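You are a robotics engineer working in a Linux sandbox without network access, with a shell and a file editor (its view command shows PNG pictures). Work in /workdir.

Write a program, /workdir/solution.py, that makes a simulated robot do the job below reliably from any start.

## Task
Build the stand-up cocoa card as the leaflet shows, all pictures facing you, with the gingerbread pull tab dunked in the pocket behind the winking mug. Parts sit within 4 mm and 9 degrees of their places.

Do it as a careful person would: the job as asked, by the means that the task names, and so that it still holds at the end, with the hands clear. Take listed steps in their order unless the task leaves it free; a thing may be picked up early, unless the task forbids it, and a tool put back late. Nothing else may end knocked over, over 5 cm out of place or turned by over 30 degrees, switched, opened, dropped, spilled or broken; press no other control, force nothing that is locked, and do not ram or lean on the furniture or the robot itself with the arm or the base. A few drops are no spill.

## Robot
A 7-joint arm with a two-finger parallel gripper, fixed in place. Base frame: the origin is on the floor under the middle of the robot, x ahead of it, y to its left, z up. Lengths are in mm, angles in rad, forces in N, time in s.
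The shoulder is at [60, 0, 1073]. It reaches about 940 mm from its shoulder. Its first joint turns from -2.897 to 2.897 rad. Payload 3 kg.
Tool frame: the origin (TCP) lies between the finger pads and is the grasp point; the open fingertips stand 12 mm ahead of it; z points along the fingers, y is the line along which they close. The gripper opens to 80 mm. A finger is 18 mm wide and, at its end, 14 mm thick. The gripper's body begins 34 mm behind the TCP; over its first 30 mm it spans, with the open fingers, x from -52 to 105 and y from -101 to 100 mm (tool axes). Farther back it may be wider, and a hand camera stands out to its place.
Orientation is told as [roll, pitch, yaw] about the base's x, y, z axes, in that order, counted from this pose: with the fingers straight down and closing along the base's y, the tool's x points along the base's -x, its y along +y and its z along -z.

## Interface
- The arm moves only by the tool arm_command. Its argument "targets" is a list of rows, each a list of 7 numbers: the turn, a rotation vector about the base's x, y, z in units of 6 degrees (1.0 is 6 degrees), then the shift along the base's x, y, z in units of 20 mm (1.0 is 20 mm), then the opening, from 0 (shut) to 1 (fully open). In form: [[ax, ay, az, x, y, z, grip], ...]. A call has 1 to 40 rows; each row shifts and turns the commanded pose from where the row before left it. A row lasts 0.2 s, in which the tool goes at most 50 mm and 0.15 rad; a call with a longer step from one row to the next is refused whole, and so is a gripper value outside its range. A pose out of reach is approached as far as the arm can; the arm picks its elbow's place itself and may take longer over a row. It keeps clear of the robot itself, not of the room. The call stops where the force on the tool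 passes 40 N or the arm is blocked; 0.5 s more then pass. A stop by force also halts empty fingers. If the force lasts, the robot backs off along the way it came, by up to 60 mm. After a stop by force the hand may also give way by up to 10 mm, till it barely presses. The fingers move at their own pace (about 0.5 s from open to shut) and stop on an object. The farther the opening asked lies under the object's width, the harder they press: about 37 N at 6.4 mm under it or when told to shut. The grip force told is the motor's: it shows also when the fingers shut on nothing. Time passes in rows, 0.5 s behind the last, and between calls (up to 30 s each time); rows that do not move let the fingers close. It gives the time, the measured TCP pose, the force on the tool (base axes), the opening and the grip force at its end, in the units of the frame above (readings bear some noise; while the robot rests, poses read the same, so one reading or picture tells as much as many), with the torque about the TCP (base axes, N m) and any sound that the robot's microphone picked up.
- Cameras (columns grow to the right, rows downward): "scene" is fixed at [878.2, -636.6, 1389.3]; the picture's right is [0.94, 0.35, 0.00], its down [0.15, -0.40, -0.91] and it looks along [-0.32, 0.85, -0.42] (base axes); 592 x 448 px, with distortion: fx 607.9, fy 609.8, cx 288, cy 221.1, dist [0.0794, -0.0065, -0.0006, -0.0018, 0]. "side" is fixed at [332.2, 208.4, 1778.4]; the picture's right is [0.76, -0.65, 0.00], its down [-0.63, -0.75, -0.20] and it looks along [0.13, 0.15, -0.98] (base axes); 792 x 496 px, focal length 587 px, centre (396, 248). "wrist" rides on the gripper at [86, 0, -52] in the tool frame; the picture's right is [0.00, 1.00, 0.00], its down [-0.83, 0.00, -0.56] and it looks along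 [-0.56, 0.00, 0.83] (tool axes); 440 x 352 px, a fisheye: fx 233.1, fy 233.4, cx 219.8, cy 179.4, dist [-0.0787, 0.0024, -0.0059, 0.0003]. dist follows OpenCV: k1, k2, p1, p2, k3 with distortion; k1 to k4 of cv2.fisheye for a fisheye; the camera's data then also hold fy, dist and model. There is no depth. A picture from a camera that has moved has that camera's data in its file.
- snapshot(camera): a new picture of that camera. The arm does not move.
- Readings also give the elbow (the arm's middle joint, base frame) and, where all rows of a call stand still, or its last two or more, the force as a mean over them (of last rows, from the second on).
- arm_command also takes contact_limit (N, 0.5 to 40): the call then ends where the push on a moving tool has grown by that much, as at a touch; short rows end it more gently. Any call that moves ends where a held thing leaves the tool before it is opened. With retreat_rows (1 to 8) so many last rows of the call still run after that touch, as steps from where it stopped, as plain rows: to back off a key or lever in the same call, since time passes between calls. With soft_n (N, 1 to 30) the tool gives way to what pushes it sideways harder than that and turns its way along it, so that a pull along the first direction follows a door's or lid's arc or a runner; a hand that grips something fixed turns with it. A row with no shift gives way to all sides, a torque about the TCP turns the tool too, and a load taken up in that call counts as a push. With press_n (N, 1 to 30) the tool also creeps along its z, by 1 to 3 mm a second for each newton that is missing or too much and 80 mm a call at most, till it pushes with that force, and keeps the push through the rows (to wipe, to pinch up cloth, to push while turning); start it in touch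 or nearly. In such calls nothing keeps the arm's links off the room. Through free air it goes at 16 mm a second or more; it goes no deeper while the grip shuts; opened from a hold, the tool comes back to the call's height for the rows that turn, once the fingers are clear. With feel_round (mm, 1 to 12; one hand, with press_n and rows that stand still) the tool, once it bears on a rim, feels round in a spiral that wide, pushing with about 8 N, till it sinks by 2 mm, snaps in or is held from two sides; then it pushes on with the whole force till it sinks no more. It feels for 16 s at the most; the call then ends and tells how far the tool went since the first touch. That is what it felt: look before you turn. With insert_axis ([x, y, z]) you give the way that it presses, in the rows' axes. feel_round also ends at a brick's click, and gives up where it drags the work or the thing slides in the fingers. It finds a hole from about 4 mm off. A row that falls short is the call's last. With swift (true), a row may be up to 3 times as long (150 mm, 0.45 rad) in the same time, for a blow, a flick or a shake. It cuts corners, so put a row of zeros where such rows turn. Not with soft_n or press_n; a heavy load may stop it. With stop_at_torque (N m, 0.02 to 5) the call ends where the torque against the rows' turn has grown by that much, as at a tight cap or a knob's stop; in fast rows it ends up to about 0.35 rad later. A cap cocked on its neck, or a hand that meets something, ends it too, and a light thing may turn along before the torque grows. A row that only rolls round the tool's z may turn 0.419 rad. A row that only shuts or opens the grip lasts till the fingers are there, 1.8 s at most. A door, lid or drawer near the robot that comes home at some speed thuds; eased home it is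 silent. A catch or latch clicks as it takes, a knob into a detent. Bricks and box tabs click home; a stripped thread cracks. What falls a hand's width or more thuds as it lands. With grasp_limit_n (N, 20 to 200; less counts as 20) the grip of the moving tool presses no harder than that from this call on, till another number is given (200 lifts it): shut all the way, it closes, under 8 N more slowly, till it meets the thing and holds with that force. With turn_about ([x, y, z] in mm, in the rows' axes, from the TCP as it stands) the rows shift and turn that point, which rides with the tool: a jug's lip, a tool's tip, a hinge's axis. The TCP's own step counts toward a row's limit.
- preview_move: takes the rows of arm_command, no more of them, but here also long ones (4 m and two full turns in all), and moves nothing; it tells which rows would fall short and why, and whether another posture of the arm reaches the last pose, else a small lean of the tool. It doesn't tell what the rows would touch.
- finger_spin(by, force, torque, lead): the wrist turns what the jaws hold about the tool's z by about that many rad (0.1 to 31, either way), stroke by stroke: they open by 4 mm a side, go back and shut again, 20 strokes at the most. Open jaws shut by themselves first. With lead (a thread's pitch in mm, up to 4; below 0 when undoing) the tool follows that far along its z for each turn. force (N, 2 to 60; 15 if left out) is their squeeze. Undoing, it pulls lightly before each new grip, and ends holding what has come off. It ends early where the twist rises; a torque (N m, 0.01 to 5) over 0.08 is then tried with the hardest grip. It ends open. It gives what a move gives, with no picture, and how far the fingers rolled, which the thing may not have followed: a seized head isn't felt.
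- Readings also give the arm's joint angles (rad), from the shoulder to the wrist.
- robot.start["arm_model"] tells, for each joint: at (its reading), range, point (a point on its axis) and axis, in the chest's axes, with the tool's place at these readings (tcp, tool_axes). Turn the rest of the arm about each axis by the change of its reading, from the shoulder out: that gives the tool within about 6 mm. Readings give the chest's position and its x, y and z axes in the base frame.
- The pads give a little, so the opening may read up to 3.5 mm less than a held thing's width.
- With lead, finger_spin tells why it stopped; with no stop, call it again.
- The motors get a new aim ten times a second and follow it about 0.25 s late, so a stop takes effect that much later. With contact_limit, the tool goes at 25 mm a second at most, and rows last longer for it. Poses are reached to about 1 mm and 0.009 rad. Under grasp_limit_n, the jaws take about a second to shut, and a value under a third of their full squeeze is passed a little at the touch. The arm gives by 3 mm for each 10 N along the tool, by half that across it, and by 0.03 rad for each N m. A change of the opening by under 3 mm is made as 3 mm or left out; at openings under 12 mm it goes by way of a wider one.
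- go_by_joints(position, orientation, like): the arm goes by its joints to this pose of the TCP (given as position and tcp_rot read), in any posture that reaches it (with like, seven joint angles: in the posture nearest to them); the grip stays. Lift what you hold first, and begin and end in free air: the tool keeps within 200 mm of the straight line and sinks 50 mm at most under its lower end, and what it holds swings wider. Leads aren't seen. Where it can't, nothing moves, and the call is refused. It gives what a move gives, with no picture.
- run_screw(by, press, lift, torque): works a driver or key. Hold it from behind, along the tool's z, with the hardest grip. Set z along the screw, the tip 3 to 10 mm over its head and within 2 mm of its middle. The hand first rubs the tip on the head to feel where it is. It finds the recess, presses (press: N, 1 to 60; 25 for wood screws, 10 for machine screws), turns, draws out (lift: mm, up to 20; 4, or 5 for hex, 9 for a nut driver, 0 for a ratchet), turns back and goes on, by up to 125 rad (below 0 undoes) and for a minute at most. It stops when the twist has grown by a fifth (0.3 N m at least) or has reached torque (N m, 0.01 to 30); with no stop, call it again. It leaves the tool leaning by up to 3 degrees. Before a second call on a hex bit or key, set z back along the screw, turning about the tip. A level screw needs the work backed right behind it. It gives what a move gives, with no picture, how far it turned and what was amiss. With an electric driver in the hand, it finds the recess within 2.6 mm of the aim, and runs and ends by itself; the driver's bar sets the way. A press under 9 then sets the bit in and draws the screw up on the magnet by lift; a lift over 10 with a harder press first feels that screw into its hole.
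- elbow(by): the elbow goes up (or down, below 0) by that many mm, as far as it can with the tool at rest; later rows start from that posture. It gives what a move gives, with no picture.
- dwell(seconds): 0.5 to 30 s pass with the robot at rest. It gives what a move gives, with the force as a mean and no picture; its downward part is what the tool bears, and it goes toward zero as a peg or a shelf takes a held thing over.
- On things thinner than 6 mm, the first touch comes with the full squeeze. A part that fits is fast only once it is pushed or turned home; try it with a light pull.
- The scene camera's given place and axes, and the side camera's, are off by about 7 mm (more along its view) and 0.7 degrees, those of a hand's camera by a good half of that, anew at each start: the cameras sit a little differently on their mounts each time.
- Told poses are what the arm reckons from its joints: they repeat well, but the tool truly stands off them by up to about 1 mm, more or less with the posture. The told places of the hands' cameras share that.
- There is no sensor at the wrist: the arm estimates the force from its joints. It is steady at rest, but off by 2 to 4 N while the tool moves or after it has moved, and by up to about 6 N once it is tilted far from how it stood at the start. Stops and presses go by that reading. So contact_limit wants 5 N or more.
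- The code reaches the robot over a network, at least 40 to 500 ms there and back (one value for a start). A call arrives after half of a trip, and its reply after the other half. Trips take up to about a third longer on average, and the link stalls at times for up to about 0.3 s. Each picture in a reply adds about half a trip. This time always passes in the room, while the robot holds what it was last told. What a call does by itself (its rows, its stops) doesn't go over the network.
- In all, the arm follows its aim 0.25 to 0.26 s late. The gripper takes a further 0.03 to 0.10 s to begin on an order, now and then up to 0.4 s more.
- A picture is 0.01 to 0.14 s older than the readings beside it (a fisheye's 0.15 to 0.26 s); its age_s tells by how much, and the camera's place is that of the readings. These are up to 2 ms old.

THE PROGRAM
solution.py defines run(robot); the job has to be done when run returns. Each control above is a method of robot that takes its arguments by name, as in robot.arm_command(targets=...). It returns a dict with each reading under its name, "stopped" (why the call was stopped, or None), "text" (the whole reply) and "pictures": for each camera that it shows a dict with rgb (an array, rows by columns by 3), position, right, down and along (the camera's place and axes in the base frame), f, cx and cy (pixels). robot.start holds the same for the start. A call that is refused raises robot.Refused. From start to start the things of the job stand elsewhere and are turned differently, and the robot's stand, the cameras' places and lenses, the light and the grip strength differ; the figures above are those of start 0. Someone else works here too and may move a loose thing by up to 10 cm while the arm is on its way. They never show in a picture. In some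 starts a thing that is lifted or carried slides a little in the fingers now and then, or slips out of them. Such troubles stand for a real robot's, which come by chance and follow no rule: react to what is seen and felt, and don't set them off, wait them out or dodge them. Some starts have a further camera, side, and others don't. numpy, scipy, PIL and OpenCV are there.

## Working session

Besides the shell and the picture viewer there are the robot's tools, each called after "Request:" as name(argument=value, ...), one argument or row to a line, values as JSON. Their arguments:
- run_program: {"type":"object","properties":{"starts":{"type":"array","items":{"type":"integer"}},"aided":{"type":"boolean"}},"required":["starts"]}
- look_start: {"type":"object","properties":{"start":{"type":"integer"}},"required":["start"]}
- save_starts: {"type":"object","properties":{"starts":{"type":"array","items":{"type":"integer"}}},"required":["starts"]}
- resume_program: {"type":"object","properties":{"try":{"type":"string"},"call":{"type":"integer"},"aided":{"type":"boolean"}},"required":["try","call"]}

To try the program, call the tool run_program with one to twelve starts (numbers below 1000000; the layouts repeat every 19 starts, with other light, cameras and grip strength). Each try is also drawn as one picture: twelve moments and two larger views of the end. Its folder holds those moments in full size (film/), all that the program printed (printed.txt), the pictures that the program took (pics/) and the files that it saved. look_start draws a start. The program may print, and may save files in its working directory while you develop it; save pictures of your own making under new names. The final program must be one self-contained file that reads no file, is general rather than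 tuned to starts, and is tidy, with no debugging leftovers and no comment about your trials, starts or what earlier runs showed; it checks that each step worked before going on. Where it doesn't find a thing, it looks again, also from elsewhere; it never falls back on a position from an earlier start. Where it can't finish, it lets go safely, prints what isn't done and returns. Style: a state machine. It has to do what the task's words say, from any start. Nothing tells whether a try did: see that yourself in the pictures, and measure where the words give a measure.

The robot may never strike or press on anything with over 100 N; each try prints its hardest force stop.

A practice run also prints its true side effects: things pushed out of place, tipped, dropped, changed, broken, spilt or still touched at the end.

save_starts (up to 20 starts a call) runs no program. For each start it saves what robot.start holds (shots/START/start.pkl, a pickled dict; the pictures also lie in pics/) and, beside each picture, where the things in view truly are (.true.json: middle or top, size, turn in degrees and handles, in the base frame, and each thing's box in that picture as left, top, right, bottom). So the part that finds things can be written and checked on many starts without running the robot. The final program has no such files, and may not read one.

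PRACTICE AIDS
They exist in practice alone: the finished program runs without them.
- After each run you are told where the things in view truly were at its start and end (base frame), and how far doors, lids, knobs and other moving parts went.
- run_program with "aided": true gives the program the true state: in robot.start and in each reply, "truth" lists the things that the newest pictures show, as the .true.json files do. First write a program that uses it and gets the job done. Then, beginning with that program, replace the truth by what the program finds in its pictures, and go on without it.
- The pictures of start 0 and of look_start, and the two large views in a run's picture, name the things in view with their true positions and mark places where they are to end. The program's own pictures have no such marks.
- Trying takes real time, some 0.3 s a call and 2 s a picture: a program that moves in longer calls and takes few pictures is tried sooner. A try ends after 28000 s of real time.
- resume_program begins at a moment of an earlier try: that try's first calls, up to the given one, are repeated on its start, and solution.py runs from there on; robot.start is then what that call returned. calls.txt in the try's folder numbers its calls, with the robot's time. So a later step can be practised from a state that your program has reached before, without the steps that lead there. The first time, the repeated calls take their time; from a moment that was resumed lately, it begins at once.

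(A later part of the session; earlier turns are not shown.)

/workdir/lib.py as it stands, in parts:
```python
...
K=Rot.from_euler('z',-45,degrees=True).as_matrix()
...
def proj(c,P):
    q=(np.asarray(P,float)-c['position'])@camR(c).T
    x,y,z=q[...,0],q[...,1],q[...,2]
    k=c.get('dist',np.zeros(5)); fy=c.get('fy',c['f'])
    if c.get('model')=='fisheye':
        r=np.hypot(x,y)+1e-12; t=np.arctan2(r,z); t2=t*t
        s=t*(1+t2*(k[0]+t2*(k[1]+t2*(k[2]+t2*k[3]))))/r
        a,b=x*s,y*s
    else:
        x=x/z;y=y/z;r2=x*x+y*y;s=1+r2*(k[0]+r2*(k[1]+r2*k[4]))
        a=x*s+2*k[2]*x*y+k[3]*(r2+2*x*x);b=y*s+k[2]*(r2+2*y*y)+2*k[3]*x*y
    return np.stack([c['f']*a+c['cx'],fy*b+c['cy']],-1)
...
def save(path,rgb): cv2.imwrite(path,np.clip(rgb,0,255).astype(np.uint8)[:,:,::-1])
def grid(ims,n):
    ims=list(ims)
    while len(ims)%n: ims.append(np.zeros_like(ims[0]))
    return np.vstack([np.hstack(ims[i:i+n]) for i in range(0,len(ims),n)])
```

View /workdir/v/a.png

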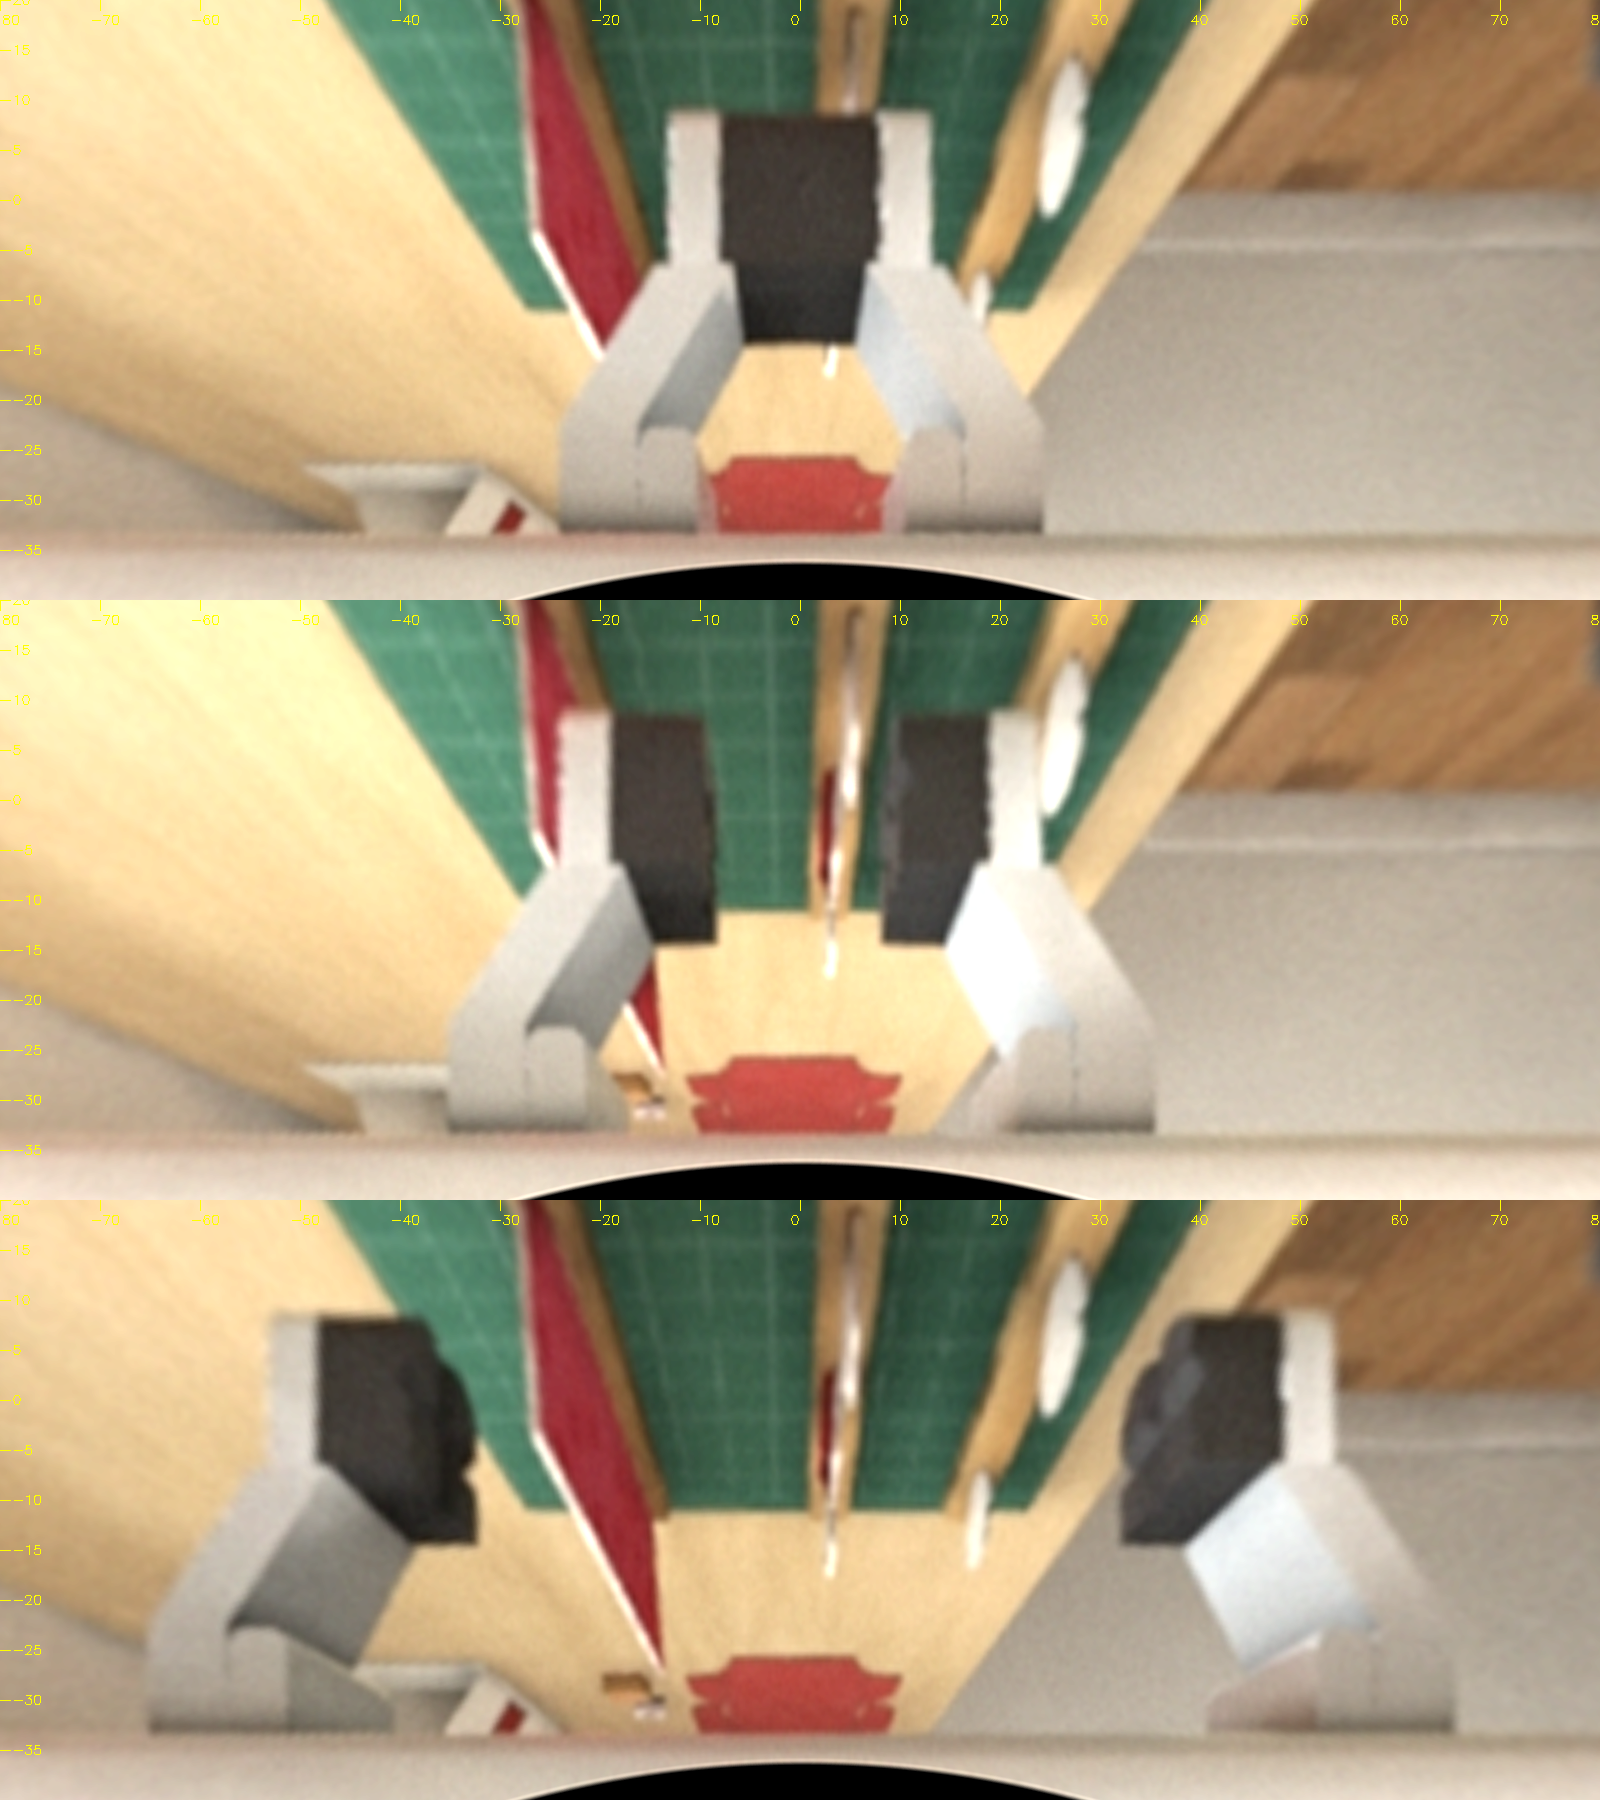

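```bash
mkdir -p /workdir/src && cd /workdir/src && cat > a_head.py <<'E'
"""Builds the stand-up cocoa card as its leaflet shows.

Places are told in the kit's frame, in mm: the origin lies on the green board under the middle
of the stepped base, u runs to the right as one faces the card, v runs away, z up. Poses are
4 x 4 matrices. Where the kit stands, and where each part stands in it, is found in pictures.
"""
import itertools
from dataclasses import dataclass
from enum import Enum, auto

import cv2
import numpy as np
from scipy.ndimage import gaussian_filter1d
from scipy.optimize import linear_sum_assignment
from scipy.spatial.transform import Rotation

E
cat > b_kit.py <<'E'
# --------------------------------------------------------------------------------------------
# The kit's make. Blocks are (u from, u to, v from, v to, z from, z to).
# --------------------------------------------------------------------------------------------

BOARD = (-389.2, 389.2, -194.5, 114.5, -11, 0)
TIERS = [(-114.5, 114.5, -51.2, -24.5, 0, 14), (-114.5, 114.5, -24.5, 2.4, 0, 28),
         (-114.5, 114.5, 2.4, 51.2, 0, 42)]
BRACKETS = [(u - 14, u + 14, v - 14, v + 14, 0, 7) for u in (-113, 113) for v in (-49, 49)]
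CARD_RACKS = [(-375, -155, -161.2, -138.8, 0, 13), (-375, -155, -81.2, -58.8, 0, 13),
              (155, 375, -96.2, -73.8, 0, 13), (155, 375, -161.2, -138.8, 0, 13)]
BACKDROP_RACK = (-370, -150, 18.8, 41.2, 0, 13)
BANNER_STAND = (200, 300, -5, 15, 0, 5.4)
BANNER_BLADE = (200, 300, 4, 6, 0, 40)
FIXTURES = np.array(TIERS + BRACKETS + CARD_RACKS + [BACKDROP_RACK, BANNER_STAND, BANNER_BLADE])

# Shares of red and of green in each printed colour.
COLOURS = {"red": (0.70, 0.14), "brown": (0.51, 0.31), "green": (0.34, 0.50),
           "blue": (0.10, 0.39), "pale": (0.35, 0.34), "cocoa": (0.44, 0.29)}


@dataclass(eq=False)
class Part:
    """A flat part. Its own frame has its origin at the middle of the shoulder it stands on."""
    name: str
    place: tuple                # where the leaflet puts the shoulder
    outline: list               # (u, z) corners
    spots: list                 # (colour, u, z) of the print, to tell the part by
    shoulder: float             # half of the width just above the shoulder
    sunk: float = 9.5           # how deep it goes into, or over, what holds it
    thickness: float = 2.0
    foot: np.ndarray = None     # where the shoulder is now
    lean: float = 0.0           # degrees, top towards the viewer
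    face: np.ndarray = None     # its print as it was seen in the rack

    @property
    def pose(self):
        return pose(self.foot, turn("x", self.lean))

    @property
    def bounds(self):
        return np.min(self.outline, axis=0), np.max(self.outline, axis=0)

    @property
    def height(self):
        return self.bounds[1][1]

    def covers(self, spots):
        """Which of these (u, z) lie on the part."""
        low, high = self.bounds
        mask = np.zeros(np.ceil((high - low) * 2 + 3).astype(int)[::-1], np.uint8)
        cv2.fillPoly(mask, [np.round((self.outline - low) * 2 + 1).astype(np.int32)], 1)
        cell = np.clip(np.round((spots - low) * 2 + 1), 0, np.array(mask.shape[::-1]) - 1)
        return mask[cell[..., 1].astype(int), cell[..., 0].astype(int)] > 0

    def points(self):
        """Points all over the part, in its own frame."""
        corners = np.array(self.outline, float)
        rim = [np.linspace(a, b, int(np.linalg.norm(b - a) / 3) + 1, endpoint=False)
               for a, b in zip(corners, np.roll(corners, -1, axis=0))]
        low, high = self.bounds
        inner = mesh(np.arange(low[0], high[0], 9), np.arange(low[1], high[1], 9)).reshape(-1, 2)
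        return np.insert(np.vstack(rim + [inner[self.covers(inner)]]), 1, 0, axis=1)

    def block(self):
        """A block round the part as it stands."""
        points = apply(self.pose, self.points())
        half = (0, self.thickness / 2, 0)
        return np.column_stack([points.min(axis=0) - half, points.max(axis=0) + half]).ravel()


def leaflet_parts():
    """The parts, in the order of the leaflet's steps."""
    def mirrored(right):
        return right + [(-u, z) for u, z in reversed(right)]

    figure = [(9, 0), (6, 12), (10, 15), (10, 19), (6, 21), (6.5, 26)]
    cane = [(9, 0), (9, 4), (4, 5), (4, 40), (1, 46), (-5, 48), (-11, 46), (-14, 39), (-10, 33),
            (-4, 33), (-4, 5), (-9, 4), (-9, 0)]
    cane_spots = [("pale", -6, 2), ("pale", 6, 2), ("cocoa", 0, 14), ("cocoa", 0, 27),
                  ("cocoa", -7, 42)]
    mug = [(-19, 35), (-26, 31), (-26, 21), (-18, 13), (-17, 4), (-14, 0), (14, 0), (19, 5)]
    return [
        Part("gingerbread man", (-72, -38, 14), mirrored(figure + [(3, 30)]),
             [("brown", -3, 9), ("brown", 3, 9), ("brown", 0, 22), ("brown", 0, 26)], 8.8),
        Part("tree biscuit", (-4, -38, 14),
             [(9, 0), (9, 4), (15, 10), (6, 26), (-2, 35), (-7, 26), (-12, 5), (-9, 0)],
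             [("green", 0, 9), ("green", -1, 15), ("green", -1, 20), ("brown", 9, 10)], 9.3),
        Part("gingerbread girl", (68, -38, 14), mirrored(figure + [(5, 32)]),
             [("brown", -3, 9), ("brown", 3, 9), ("brown", 0, 23), ("red", 2, 29.5)], 9.8),
        Part("snowflake cup", (-48, -11, 28),
             [(10, 0), (10, 4), (20, 14), (15, 34), (8, 39), (-6, 41), (-17, 40), (-21, 35),
              (-19, 12), (-10, 0)],
             [("red", -15, 20), ("red", 5, 18), ("red", 2, 9), ("cocoa", -10, 31)], 10.5),
        Part("marshmallow cup", (20, -11, 28),
             [(11, 0), (11, 4), (21, 14), (17, 34), (9, 39), (-6, 41), (-19, 40), (-23, 35),
              (-20, 12), (-11, 0)],
             [("green", -14, 17), ("green", 6, 17), ("green", -3, 7), ("red", -4, 17)], 11),
        Part("left candy cane", (-99, -11, 28), cane, cane_spots, 9),
        Part("right candy cane", (99.4, -11, 28), cane, cane_spots, 9),
        Part("cream topped mug", (-80, 16, 42),
             mug + [(19, 43), (4, 47), (-2, 56), (-8, 47), (-20, 41)],
             [("green", -8, 8), ("green", 8, 12), ("red", 6, 23), ("pale", -1, 42)], 14.5),
        Part("dotted mug", (-12, 16, 42), mug + [(19, 42), (10, 46), (-8, 47), (-18, 43)],
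             [("blue", -6, 17), ("blue", 5, 17), ("blue", 0, 7), ("cocoa", 0, 36)], 14.5),
        Part("winking mug", (56, 16, 42), mug + [(20, 43), (10, 47), (-8, 48), (-19, 44)],
             [("red", -10, 10), ("red", 10, 10), ("red", 12, 28), ("brown", 0, 39)], 14.5),
        Part("pull tab", (56, 19.5, 57.5), mirrored([(8.5, 0), (8.5, 70)]),
             [("red", 0, 7), ("red", 0, 20), ("brown", 0, 41), ("brown", 0, 49)], 8.5, sunk=32),
        Part("speech bubble", (97.5, 16, 42),
             mirrored([(9, 0), (9, 4), (3, 5), (3, 46), (12, 47), (15, 52), (15, 66), (10, 70)]),
             [("pale", 0, 14), ("pale", 0, 30), ("pale", -10, 62), ("pale", 10, 62)], 9),
        Part("backdrop", (0, 42.5, 42), mirrored([(114.3, 0), (114.3, 91.5)]),
             [("red", u, 12) for u in (-100, -50, 0, 50, 100)], 114.3),
        Part("banner", (-52, 42.5, 115.5), mirrored([(55, 0), (55, 20)]),
             [("cocoa", u, 3) for u in (-48, -24, 0, 24, 48)], 55, sunk=18, thickness=7.0),
    ]


E
cat > c_geom.py <<'E'
# --------------------------------------------------------------------------------------------
# Geometry
# --------------------------------------------------------------------------------------------

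invert = np.linalg.inv


def pose(position=(0, 0, 0), rotation=np.eye(3)):
    matrix = np.eye(4)
    matrix[:3, :3], matrix[:3, 3] = rotation, position
    return matrix


def turn(axis, degrees):
    return Rotation.from_euler(axis, degrees, degrees=True).as_matrix()


def nudge(change):
    """The pose of a small shift (mm) and turn (mrad)."""
    return pose(change[:3], Rotation.from_rotvec(np.asarray(change[3:]) / 1000).as_matrix())


def apply(matrix, points):
    return np.asarray(points) @ matrix[:3, :3].T + matrix[:3, 3]


def mesh(*axes):
    return np.stack(np.meshgrid(*axes, indexing="ij"), axis=-1).astype(float)


def hand_pose(position, tilt=0.0, lean=0.0, yaw=0.0):
    """Fingers down and closing along v, the camera on the right (at yaw -90, in front).

    Tilt swings the hand to the left of its fingertips, lean swings it towards the viewer.
    """
    return pose(position, turn("zyx", [yaw, -tilt, lean]) @ np.diag([1.0, -1.0, -1.0]))


def hand_blocks(opening):
    """Blocks round the fingers, the body and the camera's housing, in the tool's frame."""
    half = opening / 2
    fingers = []
    for x, inner, outer, back, front in ((9, 0, 14, -7, 12), (10, 0, 20, -14, -7),
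                                         (11, 8, 26, -34, -14)):
        fingers += [(-x, x, half + inner, half + outer, back, front),
                    (-x, x, -half - outer, -half - inner, back, front)]
    body = [(-32, 32, -101, 101, -100, -34), (-52, 0, -40, 40, -130, -34)]
    return np.array(fingers + body + [(30, 108, -25, 25, -100, -34)], float)


def grown(blocks, by):
    return np.reshape(blocks, (-1, 6)) + np.tile([-by, by], 3)


def hidden(points, eye, blocks):
    """Which points have one of the blocks between them and the eye."""
    way = eye - points
    way[np.abs(way) < 1e-9] = 1e-9
    near = (blocks[None, :, 0::2] - points[:, None]) / way[:, None]
    far = (blocks[None, :, 1::2] - points[:, None]) / way[:, None]
    enters, leaves = np.minimum(near, far).max(axis=2), np.maximum(near, far).min(axis=2)
    return ((enters < leaves) & (leaves > 0.002) & (enters < 1)).any(axis=1)


def gap(points, blocks):
    """The least distance from the points to the blocks; below zero where one lies inside."""
    if not len(points):
        return np.inf
    beyond = np.maximum(blocks[None, :, 0::2] - points[:, None],
                        points[:, None] - blocks[None, :, 1::2])
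    return (np.linalg.norm(np.maximum(beyond, 0), axis=2)
            + np.minimum(beyond.max(axis=2), 0)).min()


def summit(values, index):
    """The index of a peak, refined by the parabola through its neighbours (along the last axis)."""
    index = np.clip(index, 1, values.shape[-1] - 2)
    before, at, after = (np.take_along_axis(values, np.asarray(index + k)[..., None], -1)[..., 0]
                         for k in (-1, 0, 1))
    return index + np.clip((before - after) / (2 * np.minimum(before - 2 * at + after, -1e-9)), -1, 1)


E
cat > d_view.py <<'E'
# --------------------------------------------------------------------------------------------
# Pictures
# --------------------------------------------------------------------------------------------

class View:
    """A picture with its camera's lens and told pose (base frame)."""

    def __init__(self, picture, opening=None):
        self.rgb = np.asarray(picture["rgb"], np.float32)
        axes = np.column_stack([picture["right"], picture["down"], picture["along"]])
        self.told = pose(picture["position"], Rotation.from_matrix(axes).as_matrix())
        self.focus = np.array([picture["f"], picture.get("fy", picture["f"])])
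        self.centre = np.array([picture["cx"], picture["cy"]])
        self.dist = picture.get("dist", np.zeros(5))
        self.fisheye = picture.get("model") == "fisheye"
        self.opening = opening      # of the fingers, for a picture of the hand's camera
        self.drift = np.zeros(6)    # how the tool truly stood off its told pose
        self.screens = np.zeros((0, 6))     # blocks round the parts that were in the way

    def pixels(self, points):
        """Where points, given in the camera's frame, show."""
        k, flat = self.dist, points[..., :2]
        if self.fisheye:
            radius = np.linalg.norm(flat, axis=-1, keepdims=True) + 1e-9
            angle = np.minimum(np.arctan2(radius, points[..., 2:]), 1.3)
            flat = flat / radius * angle * np.polyval([k[3], k[2], k[1], k[0], 1], angle ** 2)
        else:
            flat = np.clip(flat / np.maximum(points[..., 2:], 1e-3), -1.5, 1.5)
            square = (flat ** 2).sum(axis=-1, keepdims=True)
            skew = np.array([k[3], k[2]])
            flat = (flat * (np.polyval([k[4], k[1], k[0], 1], square) + 2 * (flat @ skew)[..., None])
                    + skew * square)
        return flat * self.focus + self.centre

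    def shows(self, pixels):
        inside = ((pixels > 4) & (pixels < np.array(self.rgb.shape[1::-1]) - 5)).all(axis=-1)
        if self.fisheye:
            inside &= np.linalg.norm((pixels - self.centre) / self.focus, axis=-1) < 0.87
        return inside

    def colours(self, pixels):
        """The colours at a two-dimensional array of pixels."""
        return cv2.remap(self.rgb, pixels.astype(np.float32), None, cv2.INTER_LINEAR,
                         borderMode=cv2.BORDER_REPLICATE)


def shares(rgb):
    """The shares of red and of green in colours."""
    return (rgb[..., :2] + 1) / (rgb.sum(axis=-1, keepdims=True) + 3)


def board_stencil(yaw, cell):
    """What a plan of the turned kit should show: (green, red) weights about its origin."""
    span = np.arange(-470, 470 + cell / 2, cell)
    spots = mesh(span, span) @ turn("z", yaw)[:2, :2]

    def within(blocks, by=0.0):
        return np.any([((spots > block[0:4:2]) & (spots < block[1:4:2])).all(axis=-1)
                       for block in grown(blocks, by)], axis=0)

    board = within(BOARD)
    green = 1.0 * (board & ~within(FIXTURES, 8)) - within(FIXTURES) - (within(BOARD, 30) & ~board)
    red = 2.0 * within(TIERS) - 0.5 * (within(TIERS, 25) & ~within(TIERS))
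    return np.dstack([green, red]).astype(np.float32)


def search_board(views, cameras, middle, spread, heights, yaws, cell):
    """Matches the kit's plan to the views laid flat. Gives the kit's pose and a score up to 1."""
    span = np.arange(-470 - spread, 470 + spread + cell / 2, cell)
    stencils = [board_stencil(yaw, cell) for yaw in yaws]
    best_score, best = -np.inf, None
    for height in heights:
        ground = mesh(middle[0] + span, middle[1] + span, [height])[:, :, 0]
        plan, count = np.zeros(ground.shape[:2] + (2,), np.float32), 0
        for view, camera in zip(views, cameras):
            pixels = view.pixels(apply(invert(camera), ground))
            seen = view.shows(pixels)
            if view.fisheye:
                seen &= pixels[..., 1] < view.centre[1] + 0.2 * view.focus[1]
            red, green = np.moveaxis(shares(view.colours(pixels)), -1, 0)
            plan += seen[..., None] * np.clip(np.dstack([green - red - 0.03, red - 0.53]) / 0.03, -1, 1)
            count = count + seen
        plan /= np.sqrt(np.maximum(count, 1), dtype=np.float32)[..., None]
        for yaw, stencil in zip(yaws, stencils):
            scores = cv2.matchTemplate(plan, stencil, cv2.TM_CCORR) / np.abs(stencil).sum()
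            cell_index = np.unravel_index(scores.argmax(), scores.shape)
            place = np.asarray(middle[:2]) - spread + np.array(cell_index) * cell
            faces_robot = place @ turn("z", yaw)[:2, 1] > 0
            if faces_robot and scores.max() > best_score:
                best_score, best = scores.max(), pose([*place, height], turn("z", yaw))
    return best, best_score


STEP, RIDGE, PAD = range(3)     # a change of colour, a pale line, and a dark pad's outline


def line_points(lines, spacing):
    """Points along (start, end, kind) lines, with the line's direction and kind at each."""
    points, directions, kinds = [], [], []
    for start, end, kind in lines:
        way = np.subtract(end, start)
        count = max(int(np.linalg.norm(way) / spacing), 3)
        points.append(np.linspace(start, end, count + 2)[1:-1])
        directions.append(np.tile(way / np.linalg.norm(way), (count, 1)))
        kinds += [kind] * count
    return np.vstack(points), np.vstack(directions), np.array(kinds)


def kit_lines():
    """The board's ruling, and the top edges of the board and of what is fixed to it."""
    lines = [((u, -190, 0), (u, 110, 0), RIDGE) for u in range(-375, 376, 25)]
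    lines += [((-375, v, 0), (375, v, 0), RIDGE) for v in range(-190, 111, 25)]
    for block in [BOARD, BANNER_STAND] + TIERS + CARD_RACKS:
        left, right, front, back, _, top = block
        corners = [(left, back, top), (left, front, top), (right, front, top), (right, back, top)]
        if block not in TIERS[:-1]:
            corners.append(corners[0])
        lines += [(a, b, STEP) for a, b in zip(corners, corners[1:])]
    return line_points(lines, 4.5)


def pad_lines(opening):
    """The outline of the black finger pads in the tool's frame, run with the pad on its left."""
    lines = []
    for side in (1, -1):
        def at(x, y, z):
            return x, side * (opening / 2 + y), z
        for ends in ((at(8.2, 1.5, 9.4), at(8.2, 8, 9.4)), (at(8.2, 9, 8), at(8.2, 9, -5)),
                     (at(-8.2, 6.5, -6), at(-8.2, 1.5, -6))):
            lines.append(ends[::side] + (PAD,))
    return line_points(lines, 0.7)


def find_lines(view, points, directions, kinds, reach):
    """Looks up to reach pixels across lines (camera's frame) for where they truly show.

    Gives which were found, their pixels, and the direction across them.
    """
    pixels = view.pixels(points)
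    along = view.pixels(points + directions / 2) - pixels
    along /= np.linalg.norm(along, axis=1, keepdims=True) + 1e-9
    across = along @ np.array([[0.0, 1.0], [-1.0, 0.0]])
    offsets = np.arange(-reach - 4, reach + 4.1, 0.5)
    spots = pixels[:, None] + across[:, None] * offsets[:, None]
    profile = np.mean([view.colours(spots + along[:, None] * k) for k in (-1.5, 0, 1.5)], axis=0)
    grey = profile.mean(axis=2)
    slope = gaussian_filter1d(profile, 1.6, axis=1, order=1)
    strength = np.choose(kinds[:, None], [
        2 * np.linalg.norm(slope, axis=2),
        -24 * gaussian_filter1d(grey, 2.2, axis=1, order=2, mode="nearest", truncate=6),
        -4 * slope.mean(axis=2) * (np.roll(grey, -4, axis=1) < 1.6 * grey.min(axis=1, keepdims=True) + 25)])
    best = np.where(np.abs(offsets) <= reach, strength, -np.inf).argmax(axis=1)
    offset = offsets[0] + 0.5 * summit(strength, best)
    found = (strength[np.arange(len(best)), best] > 5) & (np.abs(offset) <= reach)
    found &= (kinds != RIDGE) | (profile[..., 1] > 1.05 * profile[..., 0]).all(axis=1)
    return found, (pixels + across * offset[:, None])[found], across[found]


class Sight:
    """Knows where the kit stands and how the hand's camera sits, by fitting lines to views."""

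    def __init__(self, mount):
        self.mount = mount              # the camera's told pose in the tool's frame
        self.mount_error = np.zeros(6)
        self.kit = None                 # the kit's pose in the base frame
        self.lines = kit_lines()

    @property
    def eye(self):
        return self.mount @ nudge(self.mount_error)

    def tool(self, view):
        """The tool's true pose at a view, in the kit's frame."""
        return invert(self.kit) @ view.told @ invert(self.mount) @ nudge(view.drift)

    def camera(self, view):
        return self.tool(view) @ self.eye

    def visible(self, view, points, blocks):
        """Which points of the kit's frame the view shows, past the hand and these blocks."""
        camera = self.camera(view)
        seen = view.shows(view.pixels(apply(invert(camera), points)))
        hand = grown(hand_blocks(view.opening)[:-1], 2)
        seen[seen] = ~hidden(apply(invert(self.tool(view)), points[seen]), self.eye[:3, 3], hand)
        seen[seen] = ~hidden(points[seen], camera[:3, 3], blocks)
        return seen

    def colours(self, view, points):
        return view.colours(view.pixels(apply(invert(self.camera(view)), points)))

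    def _matches(self, view, reach, with_pads):
        """Lists (points, whether they ride with the tool, pixels found, direction across)."""
        camera = self.camera(view)
        points = self.lines[0]
        use = np.linalg.norm(points - camera[:3, 3], axis=1) < max(260, 1.6 * camera[2, 3])
        use[use] = self.visible(view, points[use], np.vstack([grown(FIXTURES, -0.5), view.screens]))
        sets = [([item[use] for item in self.lines], False, invert(camera))] if use.any() else []
        if with_pads:
            sets.append((pad_lines(view.opening), True, invert(self.eye)))
        matches = []
        for (points, directions, kinds), rides, to_camera in sets:
            found, pixels, across = find_lines(view, apply(to_camera, points),
                                               directions @ to_camera[:3, :3].T, kinds, reach)
            matches.append((points[found], rides, pixels, across))
        return matches, use.sum()

    def _misses(self, view, matches, change):
        """Pixels by which the matches are missed after a change of (drift, mount, kit)."""
        eye = self.mount @ nudge(self.mount_error + change[6:12])
        kit = self.kit @ nudge([*change[12:15], 0, 0, change[15]])
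        camera = invert(kit) @ view.told @ invert(self.mount) @ nudge(view.drift + change[:6]) @ eye
        return np.concatenate([np.zeros(0)] + [
            ((view.pixels(apply(invert(eye if rides else camera), points)) - pixels) * across).sum(axis=1)
            for points, rides, pixels, across in matches])

    def fit(self, views, reaches, calibrate):
        """Fits the views' drifts and, to calibrate, the mount and the kit's pose too.

        Gives the share of the lines in view that were found where they belong.
        """
        count, free = len(views), 16 if calibrate else 6
        doubt = np.r_[np.tile([0.6] * 3 + [1.5] * 3, count), [4] * 3 + [8] * 3, [50] * 4]
        size = 6 * count + free - 6
        for reach in reaches:
            matches, expected = zip(*(self._matches(view, reach, calibrate) for view in views))
            for _ in range(3):
                state = np.r_[np.ravel([view.drift for view in views]), self.mount_error, [0] * 4]
                normal, pull = np.diag(doubt[:size] ** -2.0), (state / doubt ** 2)[:size]
                hits = 0
                for k, view in enumerate(views):
                    misses = self._misses(view, matches[k], np.zeros(16))
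                    slopes = np.column_stack([(self._misses(view, matches[k], 0.01 * unit) - misses) / 0.01
                                              for unit in np.eye(16)[:free]])
                    weights = (1 + (misses / (0.25 * reach)) ** 2) ** -2
                    own = np.r_[6 * k:6 * k + 6, 6 * count:size]
                    normal[np.ix_(own, own)] += slopes.T @ (slopes * weights[:, None])
                    pull[own] += slopes.T @ (weights * misses)
                    hits += (np.abs(misses) < 0.7).sum()
                step = -np.linalg.solve(normal, pull)
                for k, view in enumerate(views):
                    view.drift = view.drift + step[6 * k:6 * k + 6]
                if calibrate:
                    self.mount_error = self.mount_error + step[-10:-4]
                    self.kit = self.kit @ nudge([*step[-4:-1], 0, 0, step[-1]])
        return hits / max(sum(expected), 1)

    def find_fingers(self, view):
        """Shifts the mount so that the dark pads and their pale casings lie where they show."""
        span = mesh([8.2], np.arange(1, 13.1, 1.0), np.arange(-5, 13.1, 1.0)).reshape(-1, 3)
        pad = (span[:, 1] < 8.5) & (span[:, 2] < 9)
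        casing = (span[:, 1] > 9.5) & (span[:, 2] < 9)
        weights = np.where(pad, -1 / pad.sum(), np.where(casing, 0.6 / casing.sum(), 0.4 / (~pad & ~casing).sum()))
        span[:, 1] += view.opening / 2
        points = apply(invert(self.mount), np.vstack([span, span * (1, -1, 1)]))
        shifts = mesh(np.arange(-10, 10.1), np.arange(-10, 10.1), np.arange(-10, 10.1, 2)).reshape(-1, 3)
        grey = view.colours(view.pixels(points - shifts[:, None])).mean(axis=2)
        self.mount_error[:3] = shifts[(np.sqrt(grey) @ np.tile(weights, 2)).argmax()]


E
cd /workdir && cat > build.py <<'E'
import sys,glob
dev=sys.argv[1:] 
src=''.join(open(f).read() for f in sorted(glob.glob('/workdir/src/[a-y]_*.py')))
open('/workdir/core.py','w').write(src)
open('/workdir/solution.py','w').write(src+''.join('\n\n'+open(f).read() for f in dev))
E
python3 build.py && cat > t8.py <<'E'
from core import *
import pickle,json,glob,time
from lib import save,grid,K
np.set_printoptions(precision=2,suppress=True,linewidth=200)
def origin(s):
    T={}
    for f in glob.glob(f'shots/{s}/pics/*.true.json'):
        for t in json.load(open(f))['things']: T[t['name']]=t
    return np.array(T['folded greeting banner']['centre'])-K@[250,5,32]
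if __name__=='__main__':
  ims=[]
  for s in range(19):
    st=pickle.load(open(f'shots/{s}/start.pkl','rb'));O=origin(s)
    out=[]
    for cams in (('scene','wrist'),('scene','side','wrist')):
        t=time.time()
        vs=[View(st['pictures'][c]) for c in cams]
        k,sc=search_board(vs,[v.told for v in vs],(400,0),900,np.arange(640,861,20),np.arange(-180,180,5),10)
        out.append('%s yaw %.0f sc %.2f t %.1f'%((k[:3,3]-O)@K,np.degrees(np.arctan2(k[1,0],k[0,0])),sc,time.time()-t))
    v=View(st['pictures']['wrist'],80.)
    tool=pose(st['position'],Rotation.from_euler('xyz',st['tcp_rot']).as_matrix()@np.diag([-1.,1,-1]))
    S=Sight(invert(tool)@v.told);S.find_fingers(v)
    print(s,*out,S.mount_error[:3],S.mount[:3,3])
    p,d,kk=pad_lines(80.);T=invert(S.eye)
    f,px,ac=find_lines(v,apply(T,p),d@T[:3,:3].T,kk,3)
    im=cv2.resize(v.rgb,None,fx=3,fy=3)*1.4
    for q in v.pixels(apply(T,p)): cv2.circle(im,tuple(int(round(a*3+1)) for a in q),1,(255,0,255),-1)
    for q in px: cv2.circle(im,tuple(int(round(a*3+1)) for a in q),1,(0,255,255),-1)
    ims.append(np.hstack([im[690:940,270:480],im[690:940,840:1050]]))
  save('v/a.png',grid(ims,4))
E
python3 t8.py
```

```text
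0 [ 12.41 -17.63  39.  ] yaw -45 sc 0.73 t 4.9 [-1.73 -3.49 19.  ] yaw -45 sc 1.07 t 5.3 [-1.  0.  0.] [ 86.8   0.3 -52.3]
1 [-17.29  -3.49  -1.  ] yaw -45 sc 0.67 t 5.2 [-10.22   3.59  -1.  ] yaw -45 sc 1.05 t 5.1 [-1.  6. 10.] [ 86.     0.52 -52.3 ]
2 [ 11.   -10.56  19.  ] yaw -45 sc 0.60 t 5.1 [ 3.93 10.66 -1.  ] yaw -45 sc 1.05 t 5.2 [-3. -3. -4.] [ 86.3   -0.63 -52.37]
3 [10.29 -4.19 19.  ] yaw -45 sc 0.78 t 5.0 [10.29 -4.19 19.  ] yaw -45 sc 1.15 t 5.2 [-3.  5.  2.] [ 86.7   -0.47 -52.07]
4 [ 3.22 -9.85 19.  ] yaw -45 sc 0.55 t 4.9 [ 3.22 -9.85 19.  ] yaw -45 sc 0.92 t 4.9 [1. 0. 6.] [ 86.1   0.4 -52.4]
5 [ -1.73 -17.63  19.  ] yaw -45 sc 0.69 t 5.7 [-1.73 -3.49 -1.  ] yaw -45 sc 1.00 t 5.6 [0. 5. 6.] [ 86.8   0.4 -52.4]
6 [-2.44  4.29 -1.  ] yaw -45 sc 0.69 t 5.6 [-9.51 -2.78 -1.  ] yaw -45 sc 0.97 t 5.3 [ 1.  0. -2.] [ 86.7   0.5 -52.4]
7 [ 3.93 -3.49 19.  ] yaw -45 sc 0.85 t 5.7 [-3.14  3.59 -1.  ] yaw -45 sc 1.17 t 5.9 [-3. -2. -4.] [ 86.3   0.6 -52.2]
8 [11.71  4.29 19.  ] yaw -45 sc 0.61 t 6.5 [-2.44 -9.85 19.  ] yaw -45 sc 0.94 t 6.0 [3. 2. 4.] [ 86.    -0.63 -52.1 ]
9 [ 5.34 10.66 19.  ] yaw -45 sc 0.66 t 6.1 [12.41  3.59 19.  ] yaw -45 sc 1.04 t 5.2 [ 3.  5. 10.] [ 86.4  -0.5 -52.1]
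10 [-2.44 -2.78 19.  ] yaw -45 sc 0.65 t 6.1 [-2.44 -2.78 19.  ] yaw -45 sc 1.02 t 6.7 [-2.  1.  2.] [ 86.6  -0.5 -52. ]
11 [ 3.93 -2.07 -1.  ] yaw -45 sc 0.68 t 5.6 [-3.14  5.   -1.  ] yaw -45 sc 0.81 t 5.8 [ 3. -3.  2.] [ 86.1    0.42 -52.07]
12 [ 4.63 -9.85 -1.  ] yaw -45 sc 0.82 t 5.7 [-9.51  4.29 -1.  ] yaw -45 sc 1.08 t 6.8 [5. 2. 6.] [ 86.9   0.1 -52.1]
13 [10.29 12.78 -1.  ] yaw -45 sc 0.99 t 5.6 [-3.85 12.78 -1.  ] yaw -45 sc 1.24 t 5.6 [2. 2. 0.] [ 87.   -0.1 -52.2]
14 [11.71  4.29 -1.  ] yaw -45 sc 0.81 t 5.2 [-2.44  4.29 -1.  ] yaw -45 sc 1.17 t 5.5 [1. 1. 0.] [ 87.     0.1  -52.33]
15 [-16.58 -11.26  19.  ] yaw -45 sc 0.69 t 5.7 [ 4.63 -4.19 -1.  ] yaw -45 sc 1.07 t 5.3 [ 4. -2.  6.] [ 85.6   0.1 -52.2]
16 [-30.01  10.66 -21.  ] yaw -45 sc 0.49 t 5.6 [-15.87  10.66 -21.  ] yaw -45 sc 0.95 t 5.4 [-2.  1. -6.] [ 86.6   -0.57 -51.9 ]
17 [-3.14 -3.49 19.  ] yaw -45 sc 0.74 t 5.4 [-3.14 -3.49 19.  ] yaw -45 sc 1.08 t 5.5 [0. 0. 2.] [ 86.   -0.1 -51.9]
18 [ -2.44 -16.92  19.  ] yaw -45 sc 0.72 t 5.2 [-2.44 -2.78 -1.  ] yaw -45 sc 1.11 t 5.1 [ 6. -1. -2.] [ 86.5    0.4  -52.23]
```

View /workdir/v/a.png

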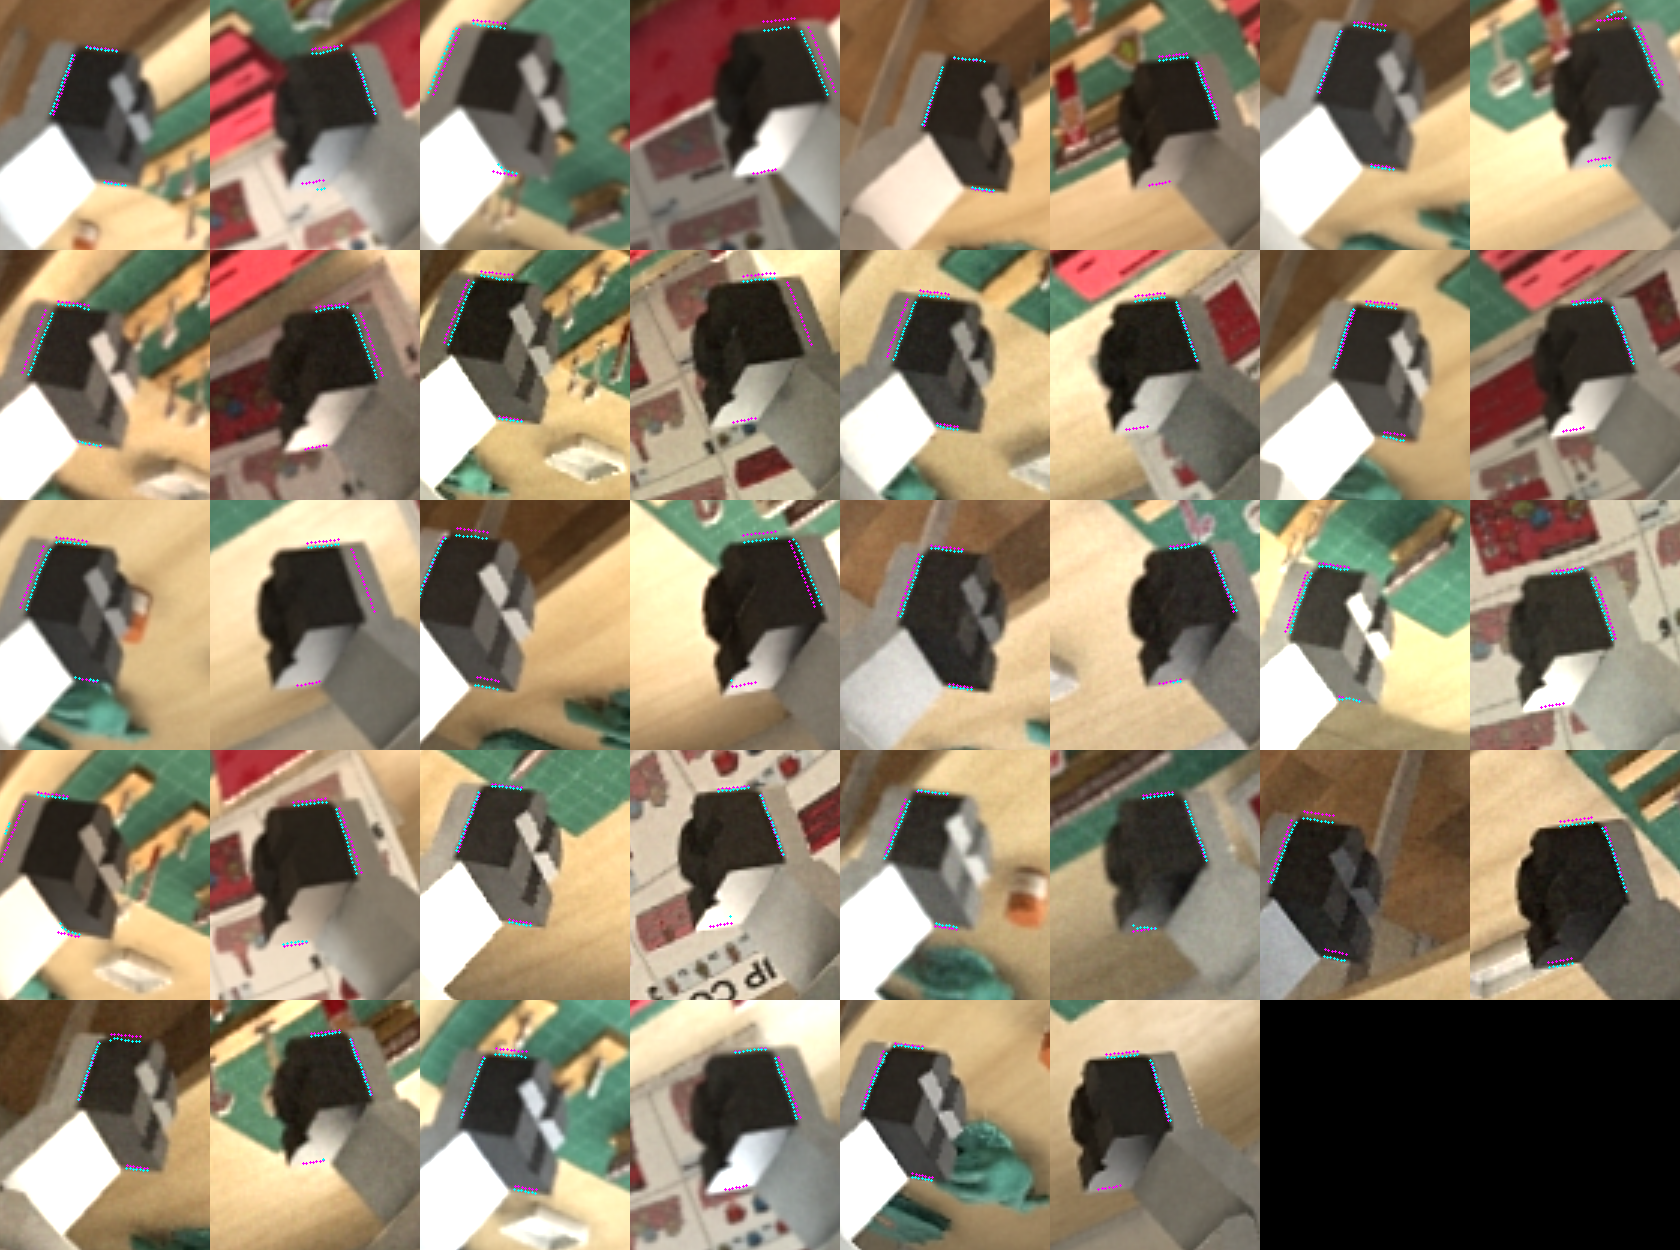

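```bash
cd /workdir && python3 - <<'E'
import re
p='src/d_view.py';s=open(p).read()
a=s.index('def pad_lines');b=s.index('def find_lines')
s=s[:a]+'''def pad_lines(opening):
    """The tips and backs of the black finger pads in the tool's frame, all run the same way round."""
    lines = []
    for side in (1, -1):
        for edge in (((1.5, 9.4), (8, 9.4)), ((9, 8), (9, -5))):
            ends = [(8.2, side * (opening / 2 + y), z) for y, z in edge]
            lines.append((*ends[::side], PAD))
    return line_points(lines, 0.8)


'''+s[b:]
a=s.index('    def find_fingers')
s=s[:a]+'''    def find_fingers(self, views):
        """Shifts the mount so that the dark pads lie about where they show."""
        shifts = mesh(*[np.arange(-12, 12.1, step) for step in (1, 1, 2)]).reshape(-1, 3)
        score = -0.001 * (shifts ** 2).sum(axis=1)
        for view in views:
            points, directions, _ = pad_lines(view.opening)
            for sign in (1, -1):
                beside = apply(invert(self.mount), points + sign * np.cross(directions, (1.2, 0, 0)))
                grey = view.colours(view.pixels(beside - shifts[:, None])).mean(axis=2)
                score += sign * np.log(grey + 10).mean(axis=1)
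        self.mount_error = np.r_[shifts[score.argmax()], 0, 0, 0]


'''
open(p,'w').write(s)
E
cat > src/f_arm.py <<'E'
# --------------------------------------------------------------------------------------------
# The arm
# --------------------------------------------------------------------------------------------

class Arm:
    """Moves the tool in straight lines between poses of the base frame."""

    def __init__(self, robot):
        self.robot = robot
        self.reading = robot.start
        self.aim = self.pose
        self.opening = self.width
        self.shoulder = np.add(robot.start["chest position"], robot.start["arm_model"]["point"][1])

    @property
    def pose(self):
        rotation = Rotation.from_euler("xyz", self.reading["tcp_rot"]).as_matrix()
        return pose(self.reading["position"], rotation @ np.diag([-1.0, 1.0, -1.0]))

    @property
    def width(self):
        return self.reading["width"]

    def move(self, target, opening=None, pace=35.0, rest=0, **options):
        """Goes at pace mm a row, then rests for some rows. Tells whether it got there."""
        if opening is not None:
            self.opening = opening
        swing = Rotation.from_matrix(target[:3, :3] @ self.aim[:3, :3].T).as_rotvec()
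        shift = target[:3, 3] - self.aim[:3, 3]
        count = min(int(max(np.linalg.norm(shift) / pace, np.linalg.norm(swing) / 0.12)) + 1, 40 - rest)
        grip = min(self.opening / 80, 1.0)
        row = np.r_[np.degrees(swing) / 6 / count, shift / 20 / count, grip].tolist()
        self.reading = self.robot.arm_command(targets=[row] * count + [[0] * 6 + [grip]] * rest, **options)
        arrived = not self.reading["stopped"] and np.linalg.norm((self.pose - target)[:3, 3]) < 5
        self.aim = target if arrived else self.pose
        return arrived

    def set_grip(self, opening, **options):
        self.move(self.aim, opening, rest=3, **options)

    def view(self, camera="wrist"):
        return View(self.robot.snapshot(camera=camera)["pictures"][camera], self.width)

    def slack(self, tool):
        """How many mm short of full stretch the arm is with the tool at this pose."""
        wrist = apply(tool, (0, 0, -207)) - self.shoulder
        along = wrist @ tool[:3, 2]
        return 719 - np.hypot(np.sqrt(wrist @ wrist - along ** 2) - 88, along)


E
cat > dev_log.py <<'E'
import pickle as _pickle, traceback as _tb
np.set_printoptions(precision=2,suppress=True,linewidth=200)
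class _Log:
    def __init__(s,robot):
        s._r=robot;s.Refused=robot.Refused;s.start=robot.start;s.log=[('start',{},s._pack(robot.start))];s.truth=robot.start.get('truth')
    def _pack(s,r):
        r=dict(r)
        if r.get('pictures'): r['pictures']={k:dict(p,rgb=cv2.imencode('.png',np.asarray(p['rgb'],np.uint8))[1].tobytes()) for k,p in r['pictures'].items()}
        return r
    def __getattr__(s,n):
        f=getattr(s._r,n)
        def g(**k):
            r=f(**k);s.log.append((n,k,s._pack(r)))
            if 'truth' in r and n=='snapshot': s.truth=r['truth']
            return r
        return g
_run=run
def run(robot):
    global LOG
    LOG=r=_Log(robot)
    try: _run(r)
    except Exception: print(_tb.format_exc())
    _pickle.dump(r.log,open('log.pkl','wb'))
E
cat > dev_survey.py <<'E'
def run(robot):
    arm=Arm(robot)
    views=[View(p,arm.width) for p in robot.start['pictures'].values()]
    S=Sight(invert(arm.pose)@View(robot.start['pictures']['wrist']).told)
    S.kit,sc=search_board(views,[v.told for v in views],(400,0),900,np.arange(600,901,20),np.arange(-180,180,5),10)
    vs=[]
    for p,yaw in (((-190,-70,230),-90),((190,-90,230),-90),((-40,-70,230),0)):
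        arm.move(S.kit@hand_pose(p,yaw=yaw),80 if yaw else 22,rest=1);vs.append(arm.view())
    S.find_fingers(vs);print(S.mount_error)
    y=np.degrees(np.arctan2(S.kit[1,0],S.kit[0,0]))
    S.kit,sc2=search_board(vs,[v.told@nudge(S.mount_error) for v in vs],S.kit[:2,3],60,S.kit[2,3]+np.arange(-60,61,5),y+np.arange(-6,6.1,1.5),4)
    k0=S.kit[:3,3].copy()
    q=S.fit(vs,(6,4,3,2),True)
    print('%.2f %.2f %.2f'%(sc,sc2,q),k0,S.kit[:3,3],S.mount_error)
    if q<.4: return
    st=[(-260,-45,135),(-320,-85,110),(-210,-85,110),(-320,-165,90),(-210,-165,90),(0,-75,100),(210,-165,90),(320,-165,90),(320,-100,112),(210,-100,112),(250,-30,112)]
    for p in st:
        T=hand_pose(p,lean=15,yaw=-90)
        while arm.slack(S.kit@T)<10: T[1,3]-=5
        cur=invert(S.kit)@arm.aim
        h=max(cur[2,3],T[2,3])
        if cur[2,3]<h-1: cur[2,3]=h;arm.move(S.kit@cur)
        U=T.copy();U[2,3]=h
        if h>T[2,3]+1: arm.move(S.kit@U,80)
        ok=arm.move(S.kit@T,80,rest=1);vs.append(arm.view())
        if not ok: print('short',p,arm.reading['stopped'])
    q=S.fit(vs,(4,3,2),True)
    print('%.2f'%q,S.kit[:3,3],S.mount_error)
    arm.move(S.kit@hand_pose((100,-100,200),yaw=-90))
E
python3 build.py dev_survey.py dev_log.py && sed -i 's/S.find_fingers(v)/S.find_fingers([v])/; s/for cams in (.*/for cams in ():/' t8.py && python3 t8.py
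```

```text
0 [-8. -1. -2.] [ 86.8   0.3 -52.3]
1 [12.  3.  2.] [ 86.     0.52 -52.3 ]
2 [ 12. -10.  -2.] [ 86.3   -0.63 -52.37]
3 [  8. -11.   0.] [ 86.7   -0.47 -52.07]
4 [-7. -2.  2.] [ 86.1   0.4 -52.4]
5 [-3. -1. -6.] [ 86.8   0.4 -52.4]
6 [  3. -10.   8.] [ 86.7   0.5 -52.4]
7 [-10.  -3.  -8.] [ 86.3   0.6 -52.2]
8 [-5.  2.  0.] [ 86.    -0.63 -52.1 ]
9 [  8.  -9. -10.] [ 86.4  -0.5 -52.1]
10 [ 9. -6. -6.] [ 86.6  -0.5 -52. ]
11 [-4. -2. -6.] [ 86.1    0.42 -52.07]
12 [-5.  2.  0.] [ 86.9   0.1 -52.1]
13 [-5. -1. -2.] [ 87.   -0.1 -52.2]
14 [-9.  3.  0.] [ 87.     0.1  -52.33]
15 [-5. -2.  4.] [ 85.6   0.1 -52.2]
16 [ 1. -9.  4.] [ 86.6   -0.57 -51.9 ]
17 [-8. -2.  2.] [ 86.   -0.1 -51.9]
18 [-4.  0.  0.] [ 86.5    0.4  -52.23]
```

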